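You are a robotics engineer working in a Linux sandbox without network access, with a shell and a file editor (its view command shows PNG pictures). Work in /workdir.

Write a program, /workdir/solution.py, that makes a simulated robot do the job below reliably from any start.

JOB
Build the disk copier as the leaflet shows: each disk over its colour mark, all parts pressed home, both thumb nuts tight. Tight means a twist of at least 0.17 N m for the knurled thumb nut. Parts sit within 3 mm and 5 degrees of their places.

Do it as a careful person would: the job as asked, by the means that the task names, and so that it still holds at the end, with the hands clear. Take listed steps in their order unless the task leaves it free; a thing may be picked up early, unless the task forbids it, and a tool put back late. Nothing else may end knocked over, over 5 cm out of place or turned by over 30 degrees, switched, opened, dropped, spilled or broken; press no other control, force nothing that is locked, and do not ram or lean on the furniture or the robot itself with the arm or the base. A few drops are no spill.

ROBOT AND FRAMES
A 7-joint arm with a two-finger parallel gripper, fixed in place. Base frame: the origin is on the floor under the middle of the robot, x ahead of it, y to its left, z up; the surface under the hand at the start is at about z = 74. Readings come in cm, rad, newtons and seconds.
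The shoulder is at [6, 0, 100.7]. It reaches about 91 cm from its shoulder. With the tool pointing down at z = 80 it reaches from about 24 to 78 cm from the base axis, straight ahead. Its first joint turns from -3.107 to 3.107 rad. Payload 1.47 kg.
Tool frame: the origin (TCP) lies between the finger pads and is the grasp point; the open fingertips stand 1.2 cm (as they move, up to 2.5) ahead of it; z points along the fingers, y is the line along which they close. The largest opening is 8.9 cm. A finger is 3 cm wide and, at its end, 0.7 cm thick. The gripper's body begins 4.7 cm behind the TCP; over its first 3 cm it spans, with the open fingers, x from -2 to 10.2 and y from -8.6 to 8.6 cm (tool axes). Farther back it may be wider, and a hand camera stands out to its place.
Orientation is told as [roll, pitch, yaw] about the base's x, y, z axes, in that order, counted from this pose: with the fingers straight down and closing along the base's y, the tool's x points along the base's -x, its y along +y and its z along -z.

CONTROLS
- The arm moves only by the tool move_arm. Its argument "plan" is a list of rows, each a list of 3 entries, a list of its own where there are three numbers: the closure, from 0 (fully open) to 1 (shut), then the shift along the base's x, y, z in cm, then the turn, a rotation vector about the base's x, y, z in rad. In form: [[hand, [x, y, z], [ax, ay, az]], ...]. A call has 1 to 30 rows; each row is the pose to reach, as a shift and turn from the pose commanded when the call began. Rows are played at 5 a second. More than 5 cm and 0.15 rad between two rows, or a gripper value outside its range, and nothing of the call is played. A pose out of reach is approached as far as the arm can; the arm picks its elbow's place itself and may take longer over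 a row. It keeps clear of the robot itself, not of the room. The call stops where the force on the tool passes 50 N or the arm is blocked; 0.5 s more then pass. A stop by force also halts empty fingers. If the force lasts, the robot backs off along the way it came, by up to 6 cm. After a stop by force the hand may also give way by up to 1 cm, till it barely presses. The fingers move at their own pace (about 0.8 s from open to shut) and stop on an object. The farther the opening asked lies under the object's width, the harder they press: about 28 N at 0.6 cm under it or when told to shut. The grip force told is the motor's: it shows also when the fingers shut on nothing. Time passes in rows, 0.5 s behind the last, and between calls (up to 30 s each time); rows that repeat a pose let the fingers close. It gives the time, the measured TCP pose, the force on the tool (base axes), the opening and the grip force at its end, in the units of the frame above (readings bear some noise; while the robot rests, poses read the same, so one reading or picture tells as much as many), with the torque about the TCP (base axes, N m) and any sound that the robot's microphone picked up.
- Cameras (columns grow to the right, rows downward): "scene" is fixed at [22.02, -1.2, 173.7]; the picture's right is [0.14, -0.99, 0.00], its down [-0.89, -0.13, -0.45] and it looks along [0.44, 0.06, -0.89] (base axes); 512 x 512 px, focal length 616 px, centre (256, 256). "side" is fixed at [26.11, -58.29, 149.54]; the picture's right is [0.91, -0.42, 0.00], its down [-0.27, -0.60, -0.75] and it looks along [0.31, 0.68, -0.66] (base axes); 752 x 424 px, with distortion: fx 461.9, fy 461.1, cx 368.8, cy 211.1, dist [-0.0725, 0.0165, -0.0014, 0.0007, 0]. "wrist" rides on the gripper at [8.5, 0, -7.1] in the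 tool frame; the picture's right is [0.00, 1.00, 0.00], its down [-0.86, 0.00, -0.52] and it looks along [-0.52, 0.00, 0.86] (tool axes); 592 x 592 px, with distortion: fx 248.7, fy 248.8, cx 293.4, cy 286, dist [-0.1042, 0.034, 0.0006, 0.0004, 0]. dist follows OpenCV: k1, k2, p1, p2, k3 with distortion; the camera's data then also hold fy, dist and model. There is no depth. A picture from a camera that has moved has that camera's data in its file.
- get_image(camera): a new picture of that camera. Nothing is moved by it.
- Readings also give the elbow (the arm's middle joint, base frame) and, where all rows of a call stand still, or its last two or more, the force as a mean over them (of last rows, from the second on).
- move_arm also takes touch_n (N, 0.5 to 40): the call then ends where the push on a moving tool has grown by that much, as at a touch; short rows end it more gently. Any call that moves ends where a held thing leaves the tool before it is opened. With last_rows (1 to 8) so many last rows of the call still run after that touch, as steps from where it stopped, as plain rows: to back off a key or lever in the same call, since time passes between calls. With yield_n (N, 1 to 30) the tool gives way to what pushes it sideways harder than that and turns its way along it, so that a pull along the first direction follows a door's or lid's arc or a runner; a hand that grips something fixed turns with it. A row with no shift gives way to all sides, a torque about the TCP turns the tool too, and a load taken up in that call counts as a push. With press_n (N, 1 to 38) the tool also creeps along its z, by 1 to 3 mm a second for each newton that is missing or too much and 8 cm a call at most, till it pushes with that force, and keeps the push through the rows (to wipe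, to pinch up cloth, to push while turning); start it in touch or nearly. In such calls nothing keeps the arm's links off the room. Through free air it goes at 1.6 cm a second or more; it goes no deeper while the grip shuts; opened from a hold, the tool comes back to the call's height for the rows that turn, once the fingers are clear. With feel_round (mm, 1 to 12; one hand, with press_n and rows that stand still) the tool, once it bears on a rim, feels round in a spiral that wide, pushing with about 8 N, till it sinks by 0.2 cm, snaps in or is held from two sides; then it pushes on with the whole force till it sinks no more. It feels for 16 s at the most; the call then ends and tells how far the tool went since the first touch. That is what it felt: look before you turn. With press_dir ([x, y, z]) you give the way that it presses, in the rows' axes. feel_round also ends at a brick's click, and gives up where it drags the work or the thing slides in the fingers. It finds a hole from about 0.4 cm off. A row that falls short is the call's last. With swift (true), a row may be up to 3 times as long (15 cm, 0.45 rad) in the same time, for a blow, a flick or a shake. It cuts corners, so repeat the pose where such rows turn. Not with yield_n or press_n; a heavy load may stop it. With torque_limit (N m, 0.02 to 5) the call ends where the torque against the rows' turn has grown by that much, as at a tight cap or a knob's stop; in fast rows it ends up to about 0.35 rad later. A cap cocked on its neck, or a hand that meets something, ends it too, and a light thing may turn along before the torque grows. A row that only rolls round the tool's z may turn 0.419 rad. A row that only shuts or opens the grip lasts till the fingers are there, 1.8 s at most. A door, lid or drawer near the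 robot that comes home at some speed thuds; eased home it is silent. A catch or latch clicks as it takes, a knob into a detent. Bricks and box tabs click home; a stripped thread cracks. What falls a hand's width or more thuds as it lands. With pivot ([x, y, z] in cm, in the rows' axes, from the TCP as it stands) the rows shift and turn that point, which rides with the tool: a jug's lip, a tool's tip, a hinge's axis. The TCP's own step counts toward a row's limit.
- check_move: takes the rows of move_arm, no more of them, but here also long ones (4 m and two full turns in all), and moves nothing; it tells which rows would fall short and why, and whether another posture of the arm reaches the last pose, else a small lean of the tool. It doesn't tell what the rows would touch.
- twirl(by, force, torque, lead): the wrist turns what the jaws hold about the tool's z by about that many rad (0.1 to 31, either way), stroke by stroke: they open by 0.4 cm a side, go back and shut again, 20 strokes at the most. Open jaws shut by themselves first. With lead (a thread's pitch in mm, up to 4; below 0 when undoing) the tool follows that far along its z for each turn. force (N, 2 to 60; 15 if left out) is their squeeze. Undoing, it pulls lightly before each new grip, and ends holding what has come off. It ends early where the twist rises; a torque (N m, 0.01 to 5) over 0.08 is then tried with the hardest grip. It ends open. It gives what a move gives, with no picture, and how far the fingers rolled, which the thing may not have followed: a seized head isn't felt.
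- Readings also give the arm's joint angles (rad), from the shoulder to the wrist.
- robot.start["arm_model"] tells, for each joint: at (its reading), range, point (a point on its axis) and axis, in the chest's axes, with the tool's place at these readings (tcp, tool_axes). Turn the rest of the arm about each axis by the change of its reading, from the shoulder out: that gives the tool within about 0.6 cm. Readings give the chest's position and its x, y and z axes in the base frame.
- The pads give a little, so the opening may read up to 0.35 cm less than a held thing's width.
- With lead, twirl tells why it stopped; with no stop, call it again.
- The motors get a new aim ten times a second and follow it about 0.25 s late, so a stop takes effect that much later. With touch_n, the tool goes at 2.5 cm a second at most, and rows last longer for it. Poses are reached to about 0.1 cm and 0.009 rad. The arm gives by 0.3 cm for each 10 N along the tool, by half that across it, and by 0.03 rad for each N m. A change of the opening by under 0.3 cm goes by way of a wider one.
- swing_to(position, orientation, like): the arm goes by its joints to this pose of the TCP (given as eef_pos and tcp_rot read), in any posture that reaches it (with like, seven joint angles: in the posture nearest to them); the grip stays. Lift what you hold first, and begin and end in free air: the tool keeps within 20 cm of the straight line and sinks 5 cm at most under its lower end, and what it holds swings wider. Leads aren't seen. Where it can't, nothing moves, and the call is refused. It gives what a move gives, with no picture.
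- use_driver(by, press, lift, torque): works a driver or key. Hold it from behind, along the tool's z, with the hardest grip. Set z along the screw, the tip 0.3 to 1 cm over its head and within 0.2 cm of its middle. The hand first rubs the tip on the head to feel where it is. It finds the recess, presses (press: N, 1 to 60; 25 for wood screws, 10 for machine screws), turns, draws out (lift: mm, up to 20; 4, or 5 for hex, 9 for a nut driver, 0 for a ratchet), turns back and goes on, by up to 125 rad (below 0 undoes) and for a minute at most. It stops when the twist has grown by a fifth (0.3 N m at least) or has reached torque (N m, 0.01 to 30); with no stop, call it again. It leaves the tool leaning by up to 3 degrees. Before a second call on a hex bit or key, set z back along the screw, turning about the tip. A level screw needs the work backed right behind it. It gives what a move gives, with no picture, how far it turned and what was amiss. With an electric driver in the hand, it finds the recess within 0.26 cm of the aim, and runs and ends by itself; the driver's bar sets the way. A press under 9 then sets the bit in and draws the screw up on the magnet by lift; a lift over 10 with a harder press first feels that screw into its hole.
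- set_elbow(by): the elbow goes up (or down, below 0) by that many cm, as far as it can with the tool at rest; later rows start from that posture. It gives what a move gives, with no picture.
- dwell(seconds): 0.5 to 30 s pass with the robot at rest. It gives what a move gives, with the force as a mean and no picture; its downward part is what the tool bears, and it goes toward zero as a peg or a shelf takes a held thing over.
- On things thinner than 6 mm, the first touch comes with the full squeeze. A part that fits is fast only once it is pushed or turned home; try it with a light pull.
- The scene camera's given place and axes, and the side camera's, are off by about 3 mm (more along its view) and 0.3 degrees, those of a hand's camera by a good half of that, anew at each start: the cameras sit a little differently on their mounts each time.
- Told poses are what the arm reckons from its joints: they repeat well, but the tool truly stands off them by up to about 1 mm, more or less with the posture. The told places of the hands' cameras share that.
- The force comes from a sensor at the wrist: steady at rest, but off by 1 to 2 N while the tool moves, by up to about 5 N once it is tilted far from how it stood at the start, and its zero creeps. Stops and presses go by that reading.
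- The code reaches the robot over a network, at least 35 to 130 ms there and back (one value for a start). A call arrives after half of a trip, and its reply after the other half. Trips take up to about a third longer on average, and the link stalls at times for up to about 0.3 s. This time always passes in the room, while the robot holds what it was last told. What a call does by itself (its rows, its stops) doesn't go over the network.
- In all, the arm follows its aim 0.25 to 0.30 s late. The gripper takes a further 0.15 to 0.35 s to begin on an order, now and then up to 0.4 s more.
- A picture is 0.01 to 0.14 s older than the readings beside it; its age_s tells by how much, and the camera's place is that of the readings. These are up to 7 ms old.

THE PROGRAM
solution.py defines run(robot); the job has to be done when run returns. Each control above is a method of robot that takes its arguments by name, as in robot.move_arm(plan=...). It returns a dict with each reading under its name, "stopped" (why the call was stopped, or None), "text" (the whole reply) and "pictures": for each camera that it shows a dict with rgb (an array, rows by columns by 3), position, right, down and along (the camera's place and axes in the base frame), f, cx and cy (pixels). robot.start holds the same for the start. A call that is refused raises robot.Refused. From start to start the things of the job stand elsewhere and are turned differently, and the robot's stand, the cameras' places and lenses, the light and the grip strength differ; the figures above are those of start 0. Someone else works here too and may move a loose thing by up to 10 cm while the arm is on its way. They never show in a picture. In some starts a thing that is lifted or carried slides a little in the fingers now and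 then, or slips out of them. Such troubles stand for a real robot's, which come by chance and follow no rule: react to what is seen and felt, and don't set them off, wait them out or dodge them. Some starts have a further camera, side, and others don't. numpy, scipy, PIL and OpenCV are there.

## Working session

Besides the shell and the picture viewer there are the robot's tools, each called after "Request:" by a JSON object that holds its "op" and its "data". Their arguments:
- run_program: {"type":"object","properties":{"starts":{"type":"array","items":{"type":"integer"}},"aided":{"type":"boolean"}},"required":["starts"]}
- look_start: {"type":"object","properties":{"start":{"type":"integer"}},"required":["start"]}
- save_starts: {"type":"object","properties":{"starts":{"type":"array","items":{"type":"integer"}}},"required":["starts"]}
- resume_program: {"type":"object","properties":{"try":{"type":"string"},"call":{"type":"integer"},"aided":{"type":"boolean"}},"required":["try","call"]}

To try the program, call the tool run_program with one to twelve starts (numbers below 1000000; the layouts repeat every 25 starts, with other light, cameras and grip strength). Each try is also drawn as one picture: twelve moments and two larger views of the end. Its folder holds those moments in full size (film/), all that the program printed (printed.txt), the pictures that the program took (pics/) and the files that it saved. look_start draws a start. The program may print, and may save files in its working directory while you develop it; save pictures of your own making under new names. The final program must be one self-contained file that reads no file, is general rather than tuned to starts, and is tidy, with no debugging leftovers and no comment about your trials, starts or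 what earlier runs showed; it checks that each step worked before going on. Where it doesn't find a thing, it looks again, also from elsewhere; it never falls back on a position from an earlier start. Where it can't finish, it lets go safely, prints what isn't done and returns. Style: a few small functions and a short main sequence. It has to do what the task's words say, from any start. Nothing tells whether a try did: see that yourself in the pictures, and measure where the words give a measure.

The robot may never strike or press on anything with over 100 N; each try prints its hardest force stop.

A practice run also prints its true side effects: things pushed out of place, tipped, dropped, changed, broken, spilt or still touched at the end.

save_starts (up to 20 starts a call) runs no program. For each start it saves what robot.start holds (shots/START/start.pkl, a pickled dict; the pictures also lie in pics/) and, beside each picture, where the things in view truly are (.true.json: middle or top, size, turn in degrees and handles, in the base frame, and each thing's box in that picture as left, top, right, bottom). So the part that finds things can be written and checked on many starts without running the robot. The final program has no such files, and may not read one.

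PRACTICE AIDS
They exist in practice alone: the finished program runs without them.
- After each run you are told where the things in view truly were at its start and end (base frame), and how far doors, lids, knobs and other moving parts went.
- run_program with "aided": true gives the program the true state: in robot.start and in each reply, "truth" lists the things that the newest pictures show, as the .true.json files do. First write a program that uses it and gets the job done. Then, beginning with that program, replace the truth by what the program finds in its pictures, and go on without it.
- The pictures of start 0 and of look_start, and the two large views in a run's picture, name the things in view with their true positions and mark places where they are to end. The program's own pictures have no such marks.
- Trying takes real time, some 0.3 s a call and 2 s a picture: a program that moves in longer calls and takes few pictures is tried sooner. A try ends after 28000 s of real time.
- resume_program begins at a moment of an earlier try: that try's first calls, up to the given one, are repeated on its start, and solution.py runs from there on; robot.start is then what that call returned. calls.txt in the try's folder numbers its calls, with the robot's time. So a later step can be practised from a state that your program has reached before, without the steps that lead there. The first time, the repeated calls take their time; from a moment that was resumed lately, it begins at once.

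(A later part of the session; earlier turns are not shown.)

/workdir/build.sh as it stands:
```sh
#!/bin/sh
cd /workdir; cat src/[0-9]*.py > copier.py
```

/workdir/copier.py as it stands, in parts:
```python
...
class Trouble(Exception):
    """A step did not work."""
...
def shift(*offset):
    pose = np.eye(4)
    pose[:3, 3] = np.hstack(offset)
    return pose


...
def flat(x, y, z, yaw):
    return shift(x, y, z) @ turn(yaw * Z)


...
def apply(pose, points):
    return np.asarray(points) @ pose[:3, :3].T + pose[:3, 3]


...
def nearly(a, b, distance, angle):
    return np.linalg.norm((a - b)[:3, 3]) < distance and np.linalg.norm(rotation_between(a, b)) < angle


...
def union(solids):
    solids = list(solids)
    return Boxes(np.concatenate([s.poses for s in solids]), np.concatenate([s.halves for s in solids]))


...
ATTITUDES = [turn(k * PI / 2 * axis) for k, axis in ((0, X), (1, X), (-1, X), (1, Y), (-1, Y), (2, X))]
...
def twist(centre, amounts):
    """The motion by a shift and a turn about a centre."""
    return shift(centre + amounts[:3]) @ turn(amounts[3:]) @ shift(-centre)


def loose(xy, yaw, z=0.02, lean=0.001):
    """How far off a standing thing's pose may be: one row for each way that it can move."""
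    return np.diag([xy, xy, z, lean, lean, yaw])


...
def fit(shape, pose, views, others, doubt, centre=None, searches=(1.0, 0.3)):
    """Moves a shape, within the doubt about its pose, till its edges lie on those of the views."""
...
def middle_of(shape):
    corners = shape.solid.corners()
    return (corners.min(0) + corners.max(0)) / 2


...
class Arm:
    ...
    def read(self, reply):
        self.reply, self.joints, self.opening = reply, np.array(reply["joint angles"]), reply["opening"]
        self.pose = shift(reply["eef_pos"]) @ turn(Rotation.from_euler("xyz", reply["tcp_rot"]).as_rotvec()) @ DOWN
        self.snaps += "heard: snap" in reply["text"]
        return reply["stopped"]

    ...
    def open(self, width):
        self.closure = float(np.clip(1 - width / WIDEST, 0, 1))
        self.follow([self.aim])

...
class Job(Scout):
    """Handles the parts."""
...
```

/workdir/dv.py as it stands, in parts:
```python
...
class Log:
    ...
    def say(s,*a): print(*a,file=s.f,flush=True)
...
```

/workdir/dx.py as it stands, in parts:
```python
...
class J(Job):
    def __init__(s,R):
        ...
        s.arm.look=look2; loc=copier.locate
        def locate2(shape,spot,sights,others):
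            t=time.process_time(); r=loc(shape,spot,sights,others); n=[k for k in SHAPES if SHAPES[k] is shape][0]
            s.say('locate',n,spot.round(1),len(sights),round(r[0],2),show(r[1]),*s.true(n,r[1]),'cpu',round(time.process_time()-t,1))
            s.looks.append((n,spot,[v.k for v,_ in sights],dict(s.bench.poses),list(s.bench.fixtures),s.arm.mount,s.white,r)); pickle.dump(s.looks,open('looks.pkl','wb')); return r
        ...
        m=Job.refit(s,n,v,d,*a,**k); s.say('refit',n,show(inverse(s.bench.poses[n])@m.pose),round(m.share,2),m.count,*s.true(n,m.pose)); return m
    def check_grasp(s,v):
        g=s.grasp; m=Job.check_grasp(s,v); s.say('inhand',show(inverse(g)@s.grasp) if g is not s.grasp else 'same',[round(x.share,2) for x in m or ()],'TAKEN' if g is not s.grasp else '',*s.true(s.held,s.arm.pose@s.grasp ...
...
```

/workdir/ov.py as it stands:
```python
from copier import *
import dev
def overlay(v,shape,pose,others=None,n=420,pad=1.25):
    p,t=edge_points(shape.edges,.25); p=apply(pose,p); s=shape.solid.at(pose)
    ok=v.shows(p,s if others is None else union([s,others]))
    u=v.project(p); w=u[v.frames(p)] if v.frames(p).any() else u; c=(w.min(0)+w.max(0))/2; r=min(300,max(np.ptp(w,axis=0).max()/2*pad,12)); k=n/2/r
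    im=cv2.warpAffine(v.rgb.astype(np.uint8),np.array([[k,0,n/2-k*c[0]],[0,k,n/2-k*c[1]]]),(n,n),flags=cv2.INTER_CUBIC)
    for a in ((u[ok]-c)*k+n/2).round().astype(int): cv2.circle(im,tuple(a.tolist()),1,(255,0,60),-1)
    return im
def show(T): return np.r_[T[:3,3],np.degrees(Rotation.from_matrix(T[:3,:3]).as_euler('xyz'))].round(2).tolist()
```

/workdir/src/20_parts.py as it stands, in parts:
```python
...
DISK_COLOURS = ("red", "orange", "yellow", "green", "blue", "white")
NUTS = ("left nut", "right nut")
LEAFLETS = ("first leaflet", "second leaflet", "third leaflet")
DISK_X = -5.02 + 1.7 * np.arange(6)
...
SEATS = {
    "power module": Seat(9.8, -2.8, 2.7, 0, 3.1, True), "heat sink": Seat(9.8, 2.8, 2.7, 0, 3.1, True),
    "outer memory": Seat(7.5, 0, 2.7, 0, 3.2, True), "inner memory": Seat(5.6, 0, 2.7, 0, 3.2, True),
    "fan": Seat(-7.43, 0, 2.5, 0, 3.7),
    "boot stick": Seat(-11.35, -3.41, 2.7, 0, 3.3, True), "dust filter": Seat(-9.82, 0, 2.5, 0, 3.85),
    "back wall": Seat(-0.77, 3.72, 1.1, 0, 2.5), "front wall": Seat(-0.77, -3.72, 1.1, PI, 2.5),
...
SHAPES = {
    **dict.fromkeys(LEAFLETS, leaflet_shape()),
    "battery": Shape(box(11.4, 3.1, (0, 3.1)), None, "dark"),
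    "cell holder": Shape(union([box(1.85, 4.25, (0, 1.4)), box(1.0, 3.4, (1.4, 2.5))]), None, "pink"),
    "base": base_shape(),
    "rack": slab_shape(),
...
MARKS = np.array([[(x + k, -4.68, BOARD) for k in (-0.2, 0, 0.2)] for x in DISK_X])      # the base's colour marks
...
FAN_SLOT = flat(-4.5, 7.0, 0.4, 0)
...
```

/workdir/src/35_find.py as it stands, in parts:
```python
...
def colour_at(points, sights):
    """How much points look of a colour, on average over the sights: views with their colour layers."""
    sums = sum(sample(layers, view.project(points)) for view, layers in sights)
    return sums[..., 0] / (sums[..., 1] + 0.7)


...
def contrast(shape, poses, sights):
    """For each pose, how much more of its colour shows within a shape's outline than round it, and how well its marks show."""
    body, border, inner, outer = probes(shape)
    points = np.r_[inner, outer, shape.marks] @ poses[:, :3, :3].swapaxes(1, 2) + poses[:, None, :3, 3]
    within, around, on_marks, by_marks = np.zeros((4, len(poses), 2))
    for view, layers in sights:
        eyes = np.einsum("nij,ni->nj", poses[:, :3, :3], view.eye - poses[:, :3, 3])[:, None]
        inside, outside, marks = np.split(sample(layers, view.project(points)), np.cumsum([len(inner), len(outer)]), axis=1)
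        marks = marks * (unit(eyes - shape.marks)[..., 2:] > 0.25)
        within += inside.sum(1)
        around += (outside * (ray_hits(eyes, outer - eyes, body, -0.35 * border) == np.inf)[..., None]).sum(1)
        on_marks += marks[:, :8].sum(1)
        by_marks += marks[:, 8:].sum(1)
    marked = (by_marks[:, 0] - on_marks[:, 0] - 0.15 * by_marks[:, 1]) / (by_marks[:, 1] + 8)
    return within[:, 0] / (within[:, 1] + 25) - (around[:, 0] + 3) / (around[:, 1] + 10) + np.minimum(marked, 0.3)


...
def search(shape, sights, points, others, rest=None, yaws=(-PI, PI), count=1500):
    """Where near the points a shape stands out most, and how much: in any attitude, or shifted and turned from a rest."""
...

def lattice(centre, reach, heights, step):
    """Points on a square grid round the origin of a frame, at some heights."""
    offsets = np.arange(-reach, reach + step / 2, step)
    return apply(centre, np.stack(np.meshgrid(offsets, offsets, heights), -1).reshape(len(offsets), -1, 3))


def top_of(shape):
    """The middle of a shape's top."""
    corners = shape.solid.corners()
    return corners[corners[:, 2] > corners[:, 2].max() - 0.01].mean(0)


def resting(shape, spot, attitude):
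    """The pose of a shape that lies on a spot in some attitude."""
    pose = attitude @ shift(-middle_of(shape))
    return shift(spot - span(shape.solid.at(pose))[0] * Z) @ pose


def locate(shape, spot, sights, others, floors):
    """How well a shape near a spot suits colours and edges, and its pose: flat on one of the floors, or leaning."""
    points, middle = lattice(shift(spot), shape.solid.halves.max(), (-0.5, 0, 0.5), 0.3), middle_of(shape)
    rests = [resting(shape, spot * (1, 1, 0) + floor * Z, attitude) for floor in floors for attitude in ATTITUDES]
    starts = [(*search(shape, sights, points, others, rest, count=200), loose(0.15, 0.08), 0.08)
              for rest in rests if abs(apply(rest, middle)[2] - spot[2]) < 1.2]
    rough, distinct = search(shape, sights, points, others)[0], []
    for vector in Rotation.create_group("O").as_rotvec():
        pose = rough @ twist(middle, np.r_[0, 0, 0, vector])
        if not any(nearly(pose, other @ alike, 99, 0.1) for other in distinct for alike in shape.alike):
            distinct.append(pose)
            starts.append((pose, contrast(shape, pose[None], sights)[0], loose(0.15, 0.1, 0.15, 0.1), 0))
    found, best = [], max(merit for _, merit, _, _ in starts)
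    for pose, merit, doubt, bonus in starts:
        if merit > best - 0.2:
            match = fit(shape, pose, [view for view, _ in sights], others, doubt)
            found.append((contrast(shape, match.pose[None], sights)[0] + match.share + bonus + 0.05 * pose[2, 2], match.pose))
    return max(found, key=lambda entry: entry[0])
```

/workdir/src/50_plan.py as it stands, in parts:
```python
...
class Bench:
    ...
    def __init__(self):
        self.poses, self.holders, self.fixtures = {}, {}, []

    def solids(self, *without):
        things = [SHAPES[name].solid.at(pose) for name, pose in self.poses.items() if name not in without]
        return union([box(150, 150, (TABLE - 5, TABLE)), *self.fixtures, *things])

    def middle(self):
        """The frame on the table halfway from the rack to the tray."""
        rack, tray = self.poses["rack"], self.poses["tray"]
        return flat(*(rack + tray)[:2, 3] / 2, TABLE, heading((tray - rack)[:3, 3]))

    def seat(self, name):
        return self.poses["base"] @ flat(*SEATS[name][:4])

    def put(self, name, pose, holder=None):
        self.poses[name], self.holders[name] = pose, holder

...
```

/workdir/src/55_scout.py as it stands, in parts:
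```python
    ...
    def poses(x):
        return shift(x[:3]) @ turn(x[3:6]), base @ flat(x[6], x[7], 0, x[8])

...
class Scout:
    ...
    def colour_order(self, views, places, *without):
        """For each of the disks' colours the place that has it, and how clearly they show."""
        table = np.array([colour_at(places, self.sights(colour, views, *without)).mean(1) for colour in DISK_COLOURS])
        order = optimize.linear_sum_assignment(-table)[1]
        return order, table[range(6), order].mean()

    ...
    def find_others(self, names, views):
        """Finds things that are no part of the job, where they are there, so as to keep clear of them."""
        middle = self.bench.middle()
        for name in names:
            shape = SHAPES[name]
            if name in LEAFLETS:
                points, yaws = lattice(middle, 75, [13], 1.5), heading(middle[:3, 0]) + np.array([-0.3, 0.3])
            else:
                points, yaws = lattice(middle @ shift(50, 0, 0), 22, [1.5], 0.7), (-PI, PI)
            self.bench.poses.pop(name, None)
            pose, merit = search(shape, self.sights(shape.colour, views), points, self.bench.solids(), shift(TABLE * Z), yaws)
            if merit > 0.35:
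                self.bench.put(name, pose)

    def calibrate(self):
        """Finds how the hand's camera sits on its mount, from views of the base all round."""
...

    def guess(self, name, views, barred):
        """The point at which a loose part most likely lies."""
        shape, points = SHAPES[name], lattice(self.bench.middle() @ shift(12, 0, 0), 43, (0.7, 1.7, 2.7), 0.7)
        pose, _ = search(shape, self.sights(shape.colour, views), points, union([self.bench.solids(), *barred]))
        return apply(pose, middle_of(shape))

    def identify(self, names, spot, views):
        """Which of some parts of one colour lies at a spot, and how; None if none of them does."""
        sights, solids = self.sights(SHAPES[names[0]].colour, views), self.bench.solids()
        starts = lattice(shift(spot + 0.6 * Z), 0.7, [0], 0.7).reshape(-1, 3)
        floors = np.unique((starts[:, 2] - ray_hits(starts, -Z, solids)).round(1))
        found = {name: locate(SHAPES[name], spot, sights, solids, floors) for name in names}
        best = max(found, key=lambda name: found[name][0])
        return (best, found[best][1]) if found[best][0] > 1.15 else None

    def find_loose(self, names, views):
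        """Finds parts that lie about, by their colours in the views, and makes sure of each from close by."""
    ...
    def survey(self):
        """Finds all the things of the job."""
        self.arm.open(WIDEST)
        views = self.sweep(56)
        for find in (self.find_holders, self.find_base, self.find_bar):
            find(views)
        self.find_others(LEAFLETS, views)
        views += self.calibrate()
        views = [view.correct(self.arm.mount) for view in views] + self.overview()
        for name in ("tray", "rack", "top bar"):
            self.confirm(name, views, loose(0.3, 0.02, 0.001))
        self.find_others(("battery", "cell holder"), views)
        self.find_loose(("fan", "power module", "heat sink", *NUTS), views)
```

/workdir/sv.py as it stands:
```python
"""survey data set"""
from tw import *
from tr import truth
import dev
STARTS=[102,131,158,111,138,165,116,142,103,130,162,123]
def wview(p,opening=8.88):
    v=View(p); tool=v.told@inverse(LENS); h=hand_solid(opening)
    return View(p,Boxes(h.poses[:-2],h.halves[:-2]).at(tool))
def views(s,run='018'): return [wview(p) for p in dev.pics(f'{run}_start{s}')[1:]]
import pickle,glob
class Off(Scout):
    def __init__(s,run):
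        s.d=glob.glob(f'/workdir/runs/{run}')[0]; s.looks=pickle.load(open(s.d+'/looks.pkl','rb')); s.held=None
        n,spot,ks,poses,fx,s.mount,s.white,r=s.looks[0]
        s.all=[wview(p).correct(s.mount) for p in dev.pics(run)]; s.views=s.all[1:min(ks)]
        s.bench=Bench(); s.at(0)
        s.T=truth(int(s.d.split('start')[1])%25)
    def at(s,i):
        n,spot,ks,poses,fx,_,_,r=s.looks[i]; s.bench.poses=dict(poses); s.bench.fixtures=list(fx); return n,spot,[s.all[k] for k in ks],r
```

View /workdir/v/a.png

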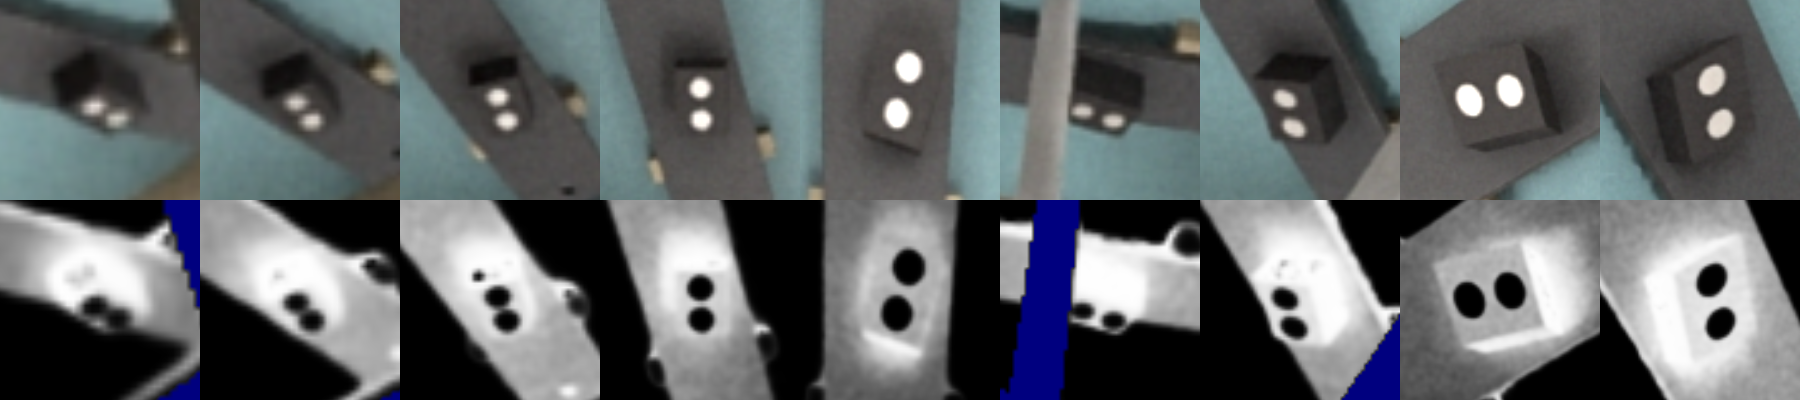

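```bash
cd /workdir && python - <<'E'
p='/workdir/src/35_find.py'; s=open(p).read()
s=s.replace('np.minimum(marked, 0.3)','np.minimum(marked, 0.45)')
a=s.index('def lattice('); b=s.index('def top_of(')
s=s[:a]+'''def lattice(centre, reach, heights, step):
    """Points on a grid round the origin of a frame, at some heights; reach: one number, or one for x and one for y."""
    xs, ys = (np.arange(-r, r + step / 2, step) for r in np.broadcast_to(reach, 2))
    return apply(centre, np.stack(np.meshgrid(xs, ys, heights), -1).reshape(len(ys), -1, 3))


'''+s[b:]
open(p,'w').write(s)
p='/workdir/src/55_scout.py'; s=open(p).read()
a=s.index('    def guess('); b=s.index('    def identify(')
s=s[:a]+'''    def guess(self, name, views, barred):
        """The point at which a loose part most likely lies; the bar, on which a dark part hardly shows, gets a search of its own."""
        shape, bar, others = SHAPES[name], self.bench.poses["top bar"], union([self.bench.solids(), *barred])
        sights = self.sights(shape.colour, views)
        found = [search(shape, sights, lattice(self.bench.middle() @ shift(12, -4, 0), (43, 32), (0.7, 1.7, 2.7), 0.7), others)]
        if name == "power module":
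            found.append(search(shape, sights, lattice(bar, (13, 2.4), [1.5], 0.3), others, shift(0, 0, bar[2, 3] + 0.6)))
        return apply(max(found, key=lambda entry: entry[1])[0], middle_of(shape))

'''+s[b:]
s=s.replace('''            if merit > 0.35:
                self.bench.put(name, pose)''','''            if merit > (0.35 if name in LEAFLETS else 0.25):
                self.bench.put(name, pose)''')
s=s.replace('''        self.find_loose(("fan", "power module", "heat sink", *NUTS), views)
''','''        slot = self.bench.poses["tray"] @ FAN_SLOT
        if colour_at(lattice(slot, (0, 2), (3, 4, 5), 1), self.sights("black", views)).mean() > 0.55:
            self.bench.put("fan", slot, "tray")
        self.find_loose([name for name in ("fan", *SEATS) if name not in self.bench.poses][self.bench.holders.get("fan") is None:] if False else
                        [name for name in ("fan", "power module", "heat sink", *NUTS) if name not in self.bench.poses], views)
''')
s=s.replace('''        self.find_loose([name for name in ("fan", *SEATS) if name not in self.bench.poses][self.bench.holders.get("fan") is None:] if False else
                        [name for name in ("fan", "power module", "heat sink", *NUTS) if name not in self.bench.poses], views)
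''','''        self.find_loose([name for name in LOOSE if name not in self.bench.poses], views)
''')
s=s.replace('''        views += self.calibrate()
''','''        close = self.calibrate()
        order, clearness = self.colour_order(close, apply(self.bench.poses["base"], MARKS), "base")
        if clearness < 0.3:
            raise Trouble("the colour marks do not show")
        for colour, k in zip(DISK_COLOURS, order):
            self.bench.seats[f"{colour} disk"] = SEATS[f"{colour} disk"]._replace(x=DISK_X[k])
        views += close
''')
open(p,'w').write(s)
p='/workdir/src/50_plan.py'; s=open(p).read()
s=s.replace('self.poses, self.holders, self.fixtures = {}, {}, []','self.poses, self.holders, self.fixtures, self.seats = {}, {}, [], dict(SEATS)').replace('flat(*SEATS[name][:4])','flat(*self.seats[name][:4])')
open(p,'w').write(s)
p='/workdir/src/20_parts.py'; s=open(p).read()
s=s.replace('''LEAFLETS = ''','''LOOSE = ("fan", "power module", "heat sink", *NUTS)
LEAFLETS = ''',1)
open(p,'w').write(s)
p='/workdir/dx.py'; s=open(p).read()
s=s.replace('def locate2(shape,spot,sights,others):','def locate2(shape,spot,sights,*a):').replace('r=loc(shape,spot,sights,others)','r=loc(shape,spot,sights,*a)')
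s=s.replace('''    def check_grasp''','''    def colour_order(s,*a):
        r=Job.colour_order(s,*a); s.say('order',r[0],round(r[1],2)); return r
    def check_grasp''',1)
open(p,'w').write(s)
E
./build.sh; python t27.py 019 202 215 | sed "s/, /,/g" | head -30
```

```text
== 202
{'battery': [54.83,-9.33,0.0,0.0,0.0,0.52],'cell holder': [37.37,-12.43,0.0,0.0,0.0,6.87]} 6.2
   fan [ 42.1 -22.1  76.8] close looks 0.1 2.0
      fan 1.48 [42.16,-22.04,74.0,0.0,0.0,76.73] T [0.04,0.04,0.0] yaw 0.3 tilt 0
      power module 0.58 [40.77,-21.7,78.25,152.07,1.88,-86.91] T [24.15,14.99,-0.76] yaw 77.9 tilt 0
   power module [64.3 -6.7 76.6] close looks 27.0 4.0
      power module 1.45 [64.42,-6.76,75.79,-0.0,0.0,170.65] T [0.08,0.06,0.01] yaw 0.3 tilt 0
   heat sink [ 56.9 -46.8  75.3] close looks 6.7 1.9
      heat sink 1.67 [55.92,-46.85,75.21,90.0,0.0,91.58] T [0.08,0.12,-0.01] yaw 81.4 tilt 90
      left nut 1.28 [56.91,-46.74,75.2,-180.0,-0.0,-104.45]
   left nut [ 58.6 -24.1  74.6] close looks 16.7 6.5
      left nut 2.13 [58.75,-24.05,73.99,0.0,-0.0,145.76]
   right nut [ 74.4 -15.9  74.7] close looks 32.9 6.8
      right nut 1.99 [74.63,-15.83,74.0,-0.0,-0.0,-124.13]
== 215
{'battery': [55.33,-8.58,0.0,0.0,0.0,-178.47],'cell holder': [37.83,-8.59,0.0,0.0,0.0,-0.15]} 6.4
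   fan [-31.5 -58.7  77.1] close looks 0.2 1.8
      fan 1.59 [-31.6,-58.62,74.01,-0.0,-0.0,-92.01] T [0.0,0.02,-0.01] yaw 0.0 tilt 0
      power module 0.75 [-33.03,-57.68,75.86,89.29,45.79,-9.21] T [22.96,8.57,-0.37] yaw -47.8 tilt 90
   power module [-10.5 -50.1  75.2] close looks 0.4 3.9
      power module 2.01 [-10.96,-50.47,75.5,-90.0,0.0,-56.85] T [0.01,-0.02,-0.0] yaw -0.1 tilt 90
   heat sink [ 14.3 -61.   77. ] close looks 0.1 1.8
      heat sink 1.6 [14.23,-60.96,75.83,0.0,0.0,136.56] T [0.07,0.06,-0.03] yaw -0.6 tilt 0
      left nut 1.1 [14.47,-61.0,76.91,-7.11,-90.0,34.28]
   left nut [ -4.7 -66.7  74.9] close looks 0.4 9.7
      left nut 1.56 [-4.71,-65.96,75.35,-69.29,-33.69,160.35]
   right nut [  0.8 -63.6  76.5] close looks 0.2 7.0
      right nut 2.24 [0.75,-63.75,75.82,-0.0,0.0,-88.04]
```

```bash
cd /workdir && python - <<'E'
p='/workdir/src/35_find.py'; s=open(p).read()
a=s.index('def locate(')
s=s[:a]+'''def locate(shape, spot, sights, others, floors):
    """How well a shape near a spot suits colours and edges, and its pose: flat on one of the floors, or leaning."""
    middle, views = middle_of(shape), [view for view, _ in sights]
    rough, _ = search(shape, sights, lattice(shift(spot), shape.solid.halves.max(), (-0.5, 0, 0.5), 0.3), others, count=600)
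    spot = apply(rough, middle)
    points = lattice(shift(spot), 0.1, [0], 0.1)
    rests = [resting(shape, spot * (1, 1, 0) + floor * Z, attitude) for floor in floors for attitude in ATTITUDES]
    starts = [(*search(shape, sights, points, others, rest, count=150), loose(0.15, 0.08), 0.08)
              for rest in rests if abs(apply(rest, middle)[2] - spot[2]) < 1.2]
    rough, distinct = search(shape, sights, points, others, count=2000)[0], []
    for vector in Rotation.create_group("O").as_rotvec():
        pose = rough @ twist(middle, np.r_[0, 0, 0, vector])
        if not any(nearly(pose, other @ alike, 99, 0.1) for other in distinct for alike in shape.alike):
            distinct.append(pose)
            starts.append((pose, contrast(shape, pose[None], sights)[0], loose(0.15, 0.1, 0.15, 0.1), 0))
    found, best = [], max(merit for _, merit, _, _ in starts)
    for pose, merit, doubt, bonus in starts:
        if merit > best - 0.25:
            match = fit(shape, pose, views, others, doubt)
            found.append((contrast(shape, match.pose[None], sights)[0] + match.share + bonus + 0.05 * pose[2, 2], match.pose))
    return max(found, key=lambda entry: entry[0])
'''
open(p,'w').write(s)
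E
./build.sh; (python t27.py 019 215 211 > v/o1.txt 2>&1 & python t27.py 019 206 217 > v/o2.txt 2>&1; wait); cat v/o1.txt v/o2.txt | sed "s/, /,/g" | grep "^      "
```

```text
      fan 1.59 [-31.6,-58.62,74.01,0.0,0.0,87.99] T [0.0,0.02,-0.01] yaw 0.0 tilt 0
      power module 0.82 [-32.71,-59.54,79.04,-149.42,74.81,-60.32] T [22.48,8.66,-3.34] yaw 3.3 tilt 90
      power module 2.01 [-10.96,-50.47,75.5,-90.0,0.0,-56.81] T [0.01,-0.02,-0.0] yaw -0.2 tilt 90
      heat sink 1.6 [14.23,-60.96,75.83,-0.0,-0.0,-43.41] T [0.07,0.06,-0.03] yaw -0.6 tilt 0
      left nut 1.09 [14.14,-60.84,77.74,171.72,-2.13,-112.4]
      left nut 2.05 [-4.89,-66.28,74.92,1.05,-43.87,89.05]
      right nut 2.24 [0.75,-63.75,75.82,-0.0,0.0,-85.92]
      fan 1.61 [43.42,-10.97,74.0,0.0,-0.01,-155.93] T [0.08,0.07,-0.0] yaw -0.1 tilt 0
      power module 0.96 [45.14,-12.27,75.5,-90.0,-0.0,113.76] T [31.38,-21.57,0.1] yaw -88.8 tilt 44
      power module 1.23 [74.65,-33.58,75.43,-27.62,-41.91,152.55] T [0.77,-0.01,-0.42] yaw 52.4 tilt 44
      heat sink 1.57 [60.06,-32.1,75.81,-0.0,0.0,118.42] T [0.04,0.0,-0.01] yaw 0.6 tilt 0
      left nut 1.29 [59.2,-32.41,76.91,90.0,0.0,131.61]
      left nut 2.28 [48.2,-24.27,75.81,-0.0,-0.0,1.26]
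      right nut 2.29 [61.67,-15.7,74.01,0.0,0.0,167.25]
      fan 1.58 [-2.41,-38.91,73.99,0.0,0.0,125.94] T [0.01,0.01,0.01] yaw 0.1 tilt 0
      power module 0.89 [-3.48,-40.68,75.5,-90.0,-0.0,33.64] T [1.08,-18.87,-0.0] yaw -31.6 tilt 90
      power module 1.79 [-2.76,-59.66,75.5,-90.0,-0.0,3.44] T [-0.08,-0.03,0.0] yaw -1.4 tilt 90
      heat sink 1.42 [3.48,-59.53,75.19,-171.31,90.0,-86.63] T [-0.07,-0.07,0.01] yaw -8.4 tilt 90
      left nut 0.85 [2.48,-57.9,76.63,-139.15,-69.26,-62.86]
      left nut 2.29 [-17.66,-54.38,75.79,0.0,0.0,3.65]
      right nut 2.3 [-27.53,-41.37,73.99,-0.0,-0.0,171.49]
      fan 1.24 [64.02,-21.76,75.78,-0.0,0.03,-94.03] T [-0.02,-0.04,-1.38] yaw 0.0 tilt 0
      power module 1.09 [64.15,-20.74,77.62,89.77,11.05,-3.51] T [11.1,-15.46,-2.72] yaw -26.5 tilt 0
      power module 2.03 [75.23,-37.04,74.0,0.0,-0.0,-29.64] T [-0.03,-0.06,0.0] yaw -0.4 tilt 0
      heat sink 0.21 [67.37,-37.86,74.0,0.0,0.0,95.16] T [-1.17,0.66,-0.0] yaw 18.8 tilt 0
      left nut 0.15 [65.05,-35.81,75.2,-180.0,-0.0,-94.08]
      heat sink 1.12 [62.14,-4.12,76.0,180.0,-0.0,123.62] T [4.06,-33.08,-0.0] yaw -9.6 tilt 0
      left nut 2.32 [62.21,-4.13,73.99,-0.0,0.0,92.01]
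      heat sink 1.04 [41.03,-29.72,75.2,90.0,-0.0,86.13] T [24.17,-7.41,-0.2] yaw 27.9 tilt 0
      right nut 1.82 [41.16,-29.67,75.1,-179.8,90.0,169.27]
      heat sink 0.25 [67.56,-32.37,76.73,53.97,56.14,-62.73] T [-0.86,-4.02,-2.06] yaw -3.3 tilt 0
      heat sink 0.13 [62.04,-37.51,74.55,2.29,-9.77,-167.59] T [4.0,0.24,-0.54] yaw -78.4 tilt 0
```

```bash
cd /workdir && ls && wc -l src/*.py
```

```text
__pycache__
b0.pkl
ba.py
build.sh
cal0.pkl
copier.py
dev.py
dev_exec.py
dm.py
dv.py
dx.py
ex.py
fitb.py
ih.py
j0.pkl
jf.py
lg.sh
m0.py
ov.py
pics
runs
shots
solution.py
src
start0
sv.py
t1.py
t10.py
t11.py
t12.py
t2.py
t20.py
t21.py
t22.py
t23.py
t24.py
t25.py
t26.py
t27.py
t28.py
t29.py
t3.py
t4.py
t5.py
t6.py
t7.py
t8.py
t9.py
tr.py
tw.py
v
  153 src/10_geometry.py
  186 src/20_parts.py
  174 src/30_vision.py
  160 src/35_find.py
  123 src/40_arm.py
  180 src/50_plan.py
  243 src/55_scout.py
  158 src/60_job.py
 1377 total
```

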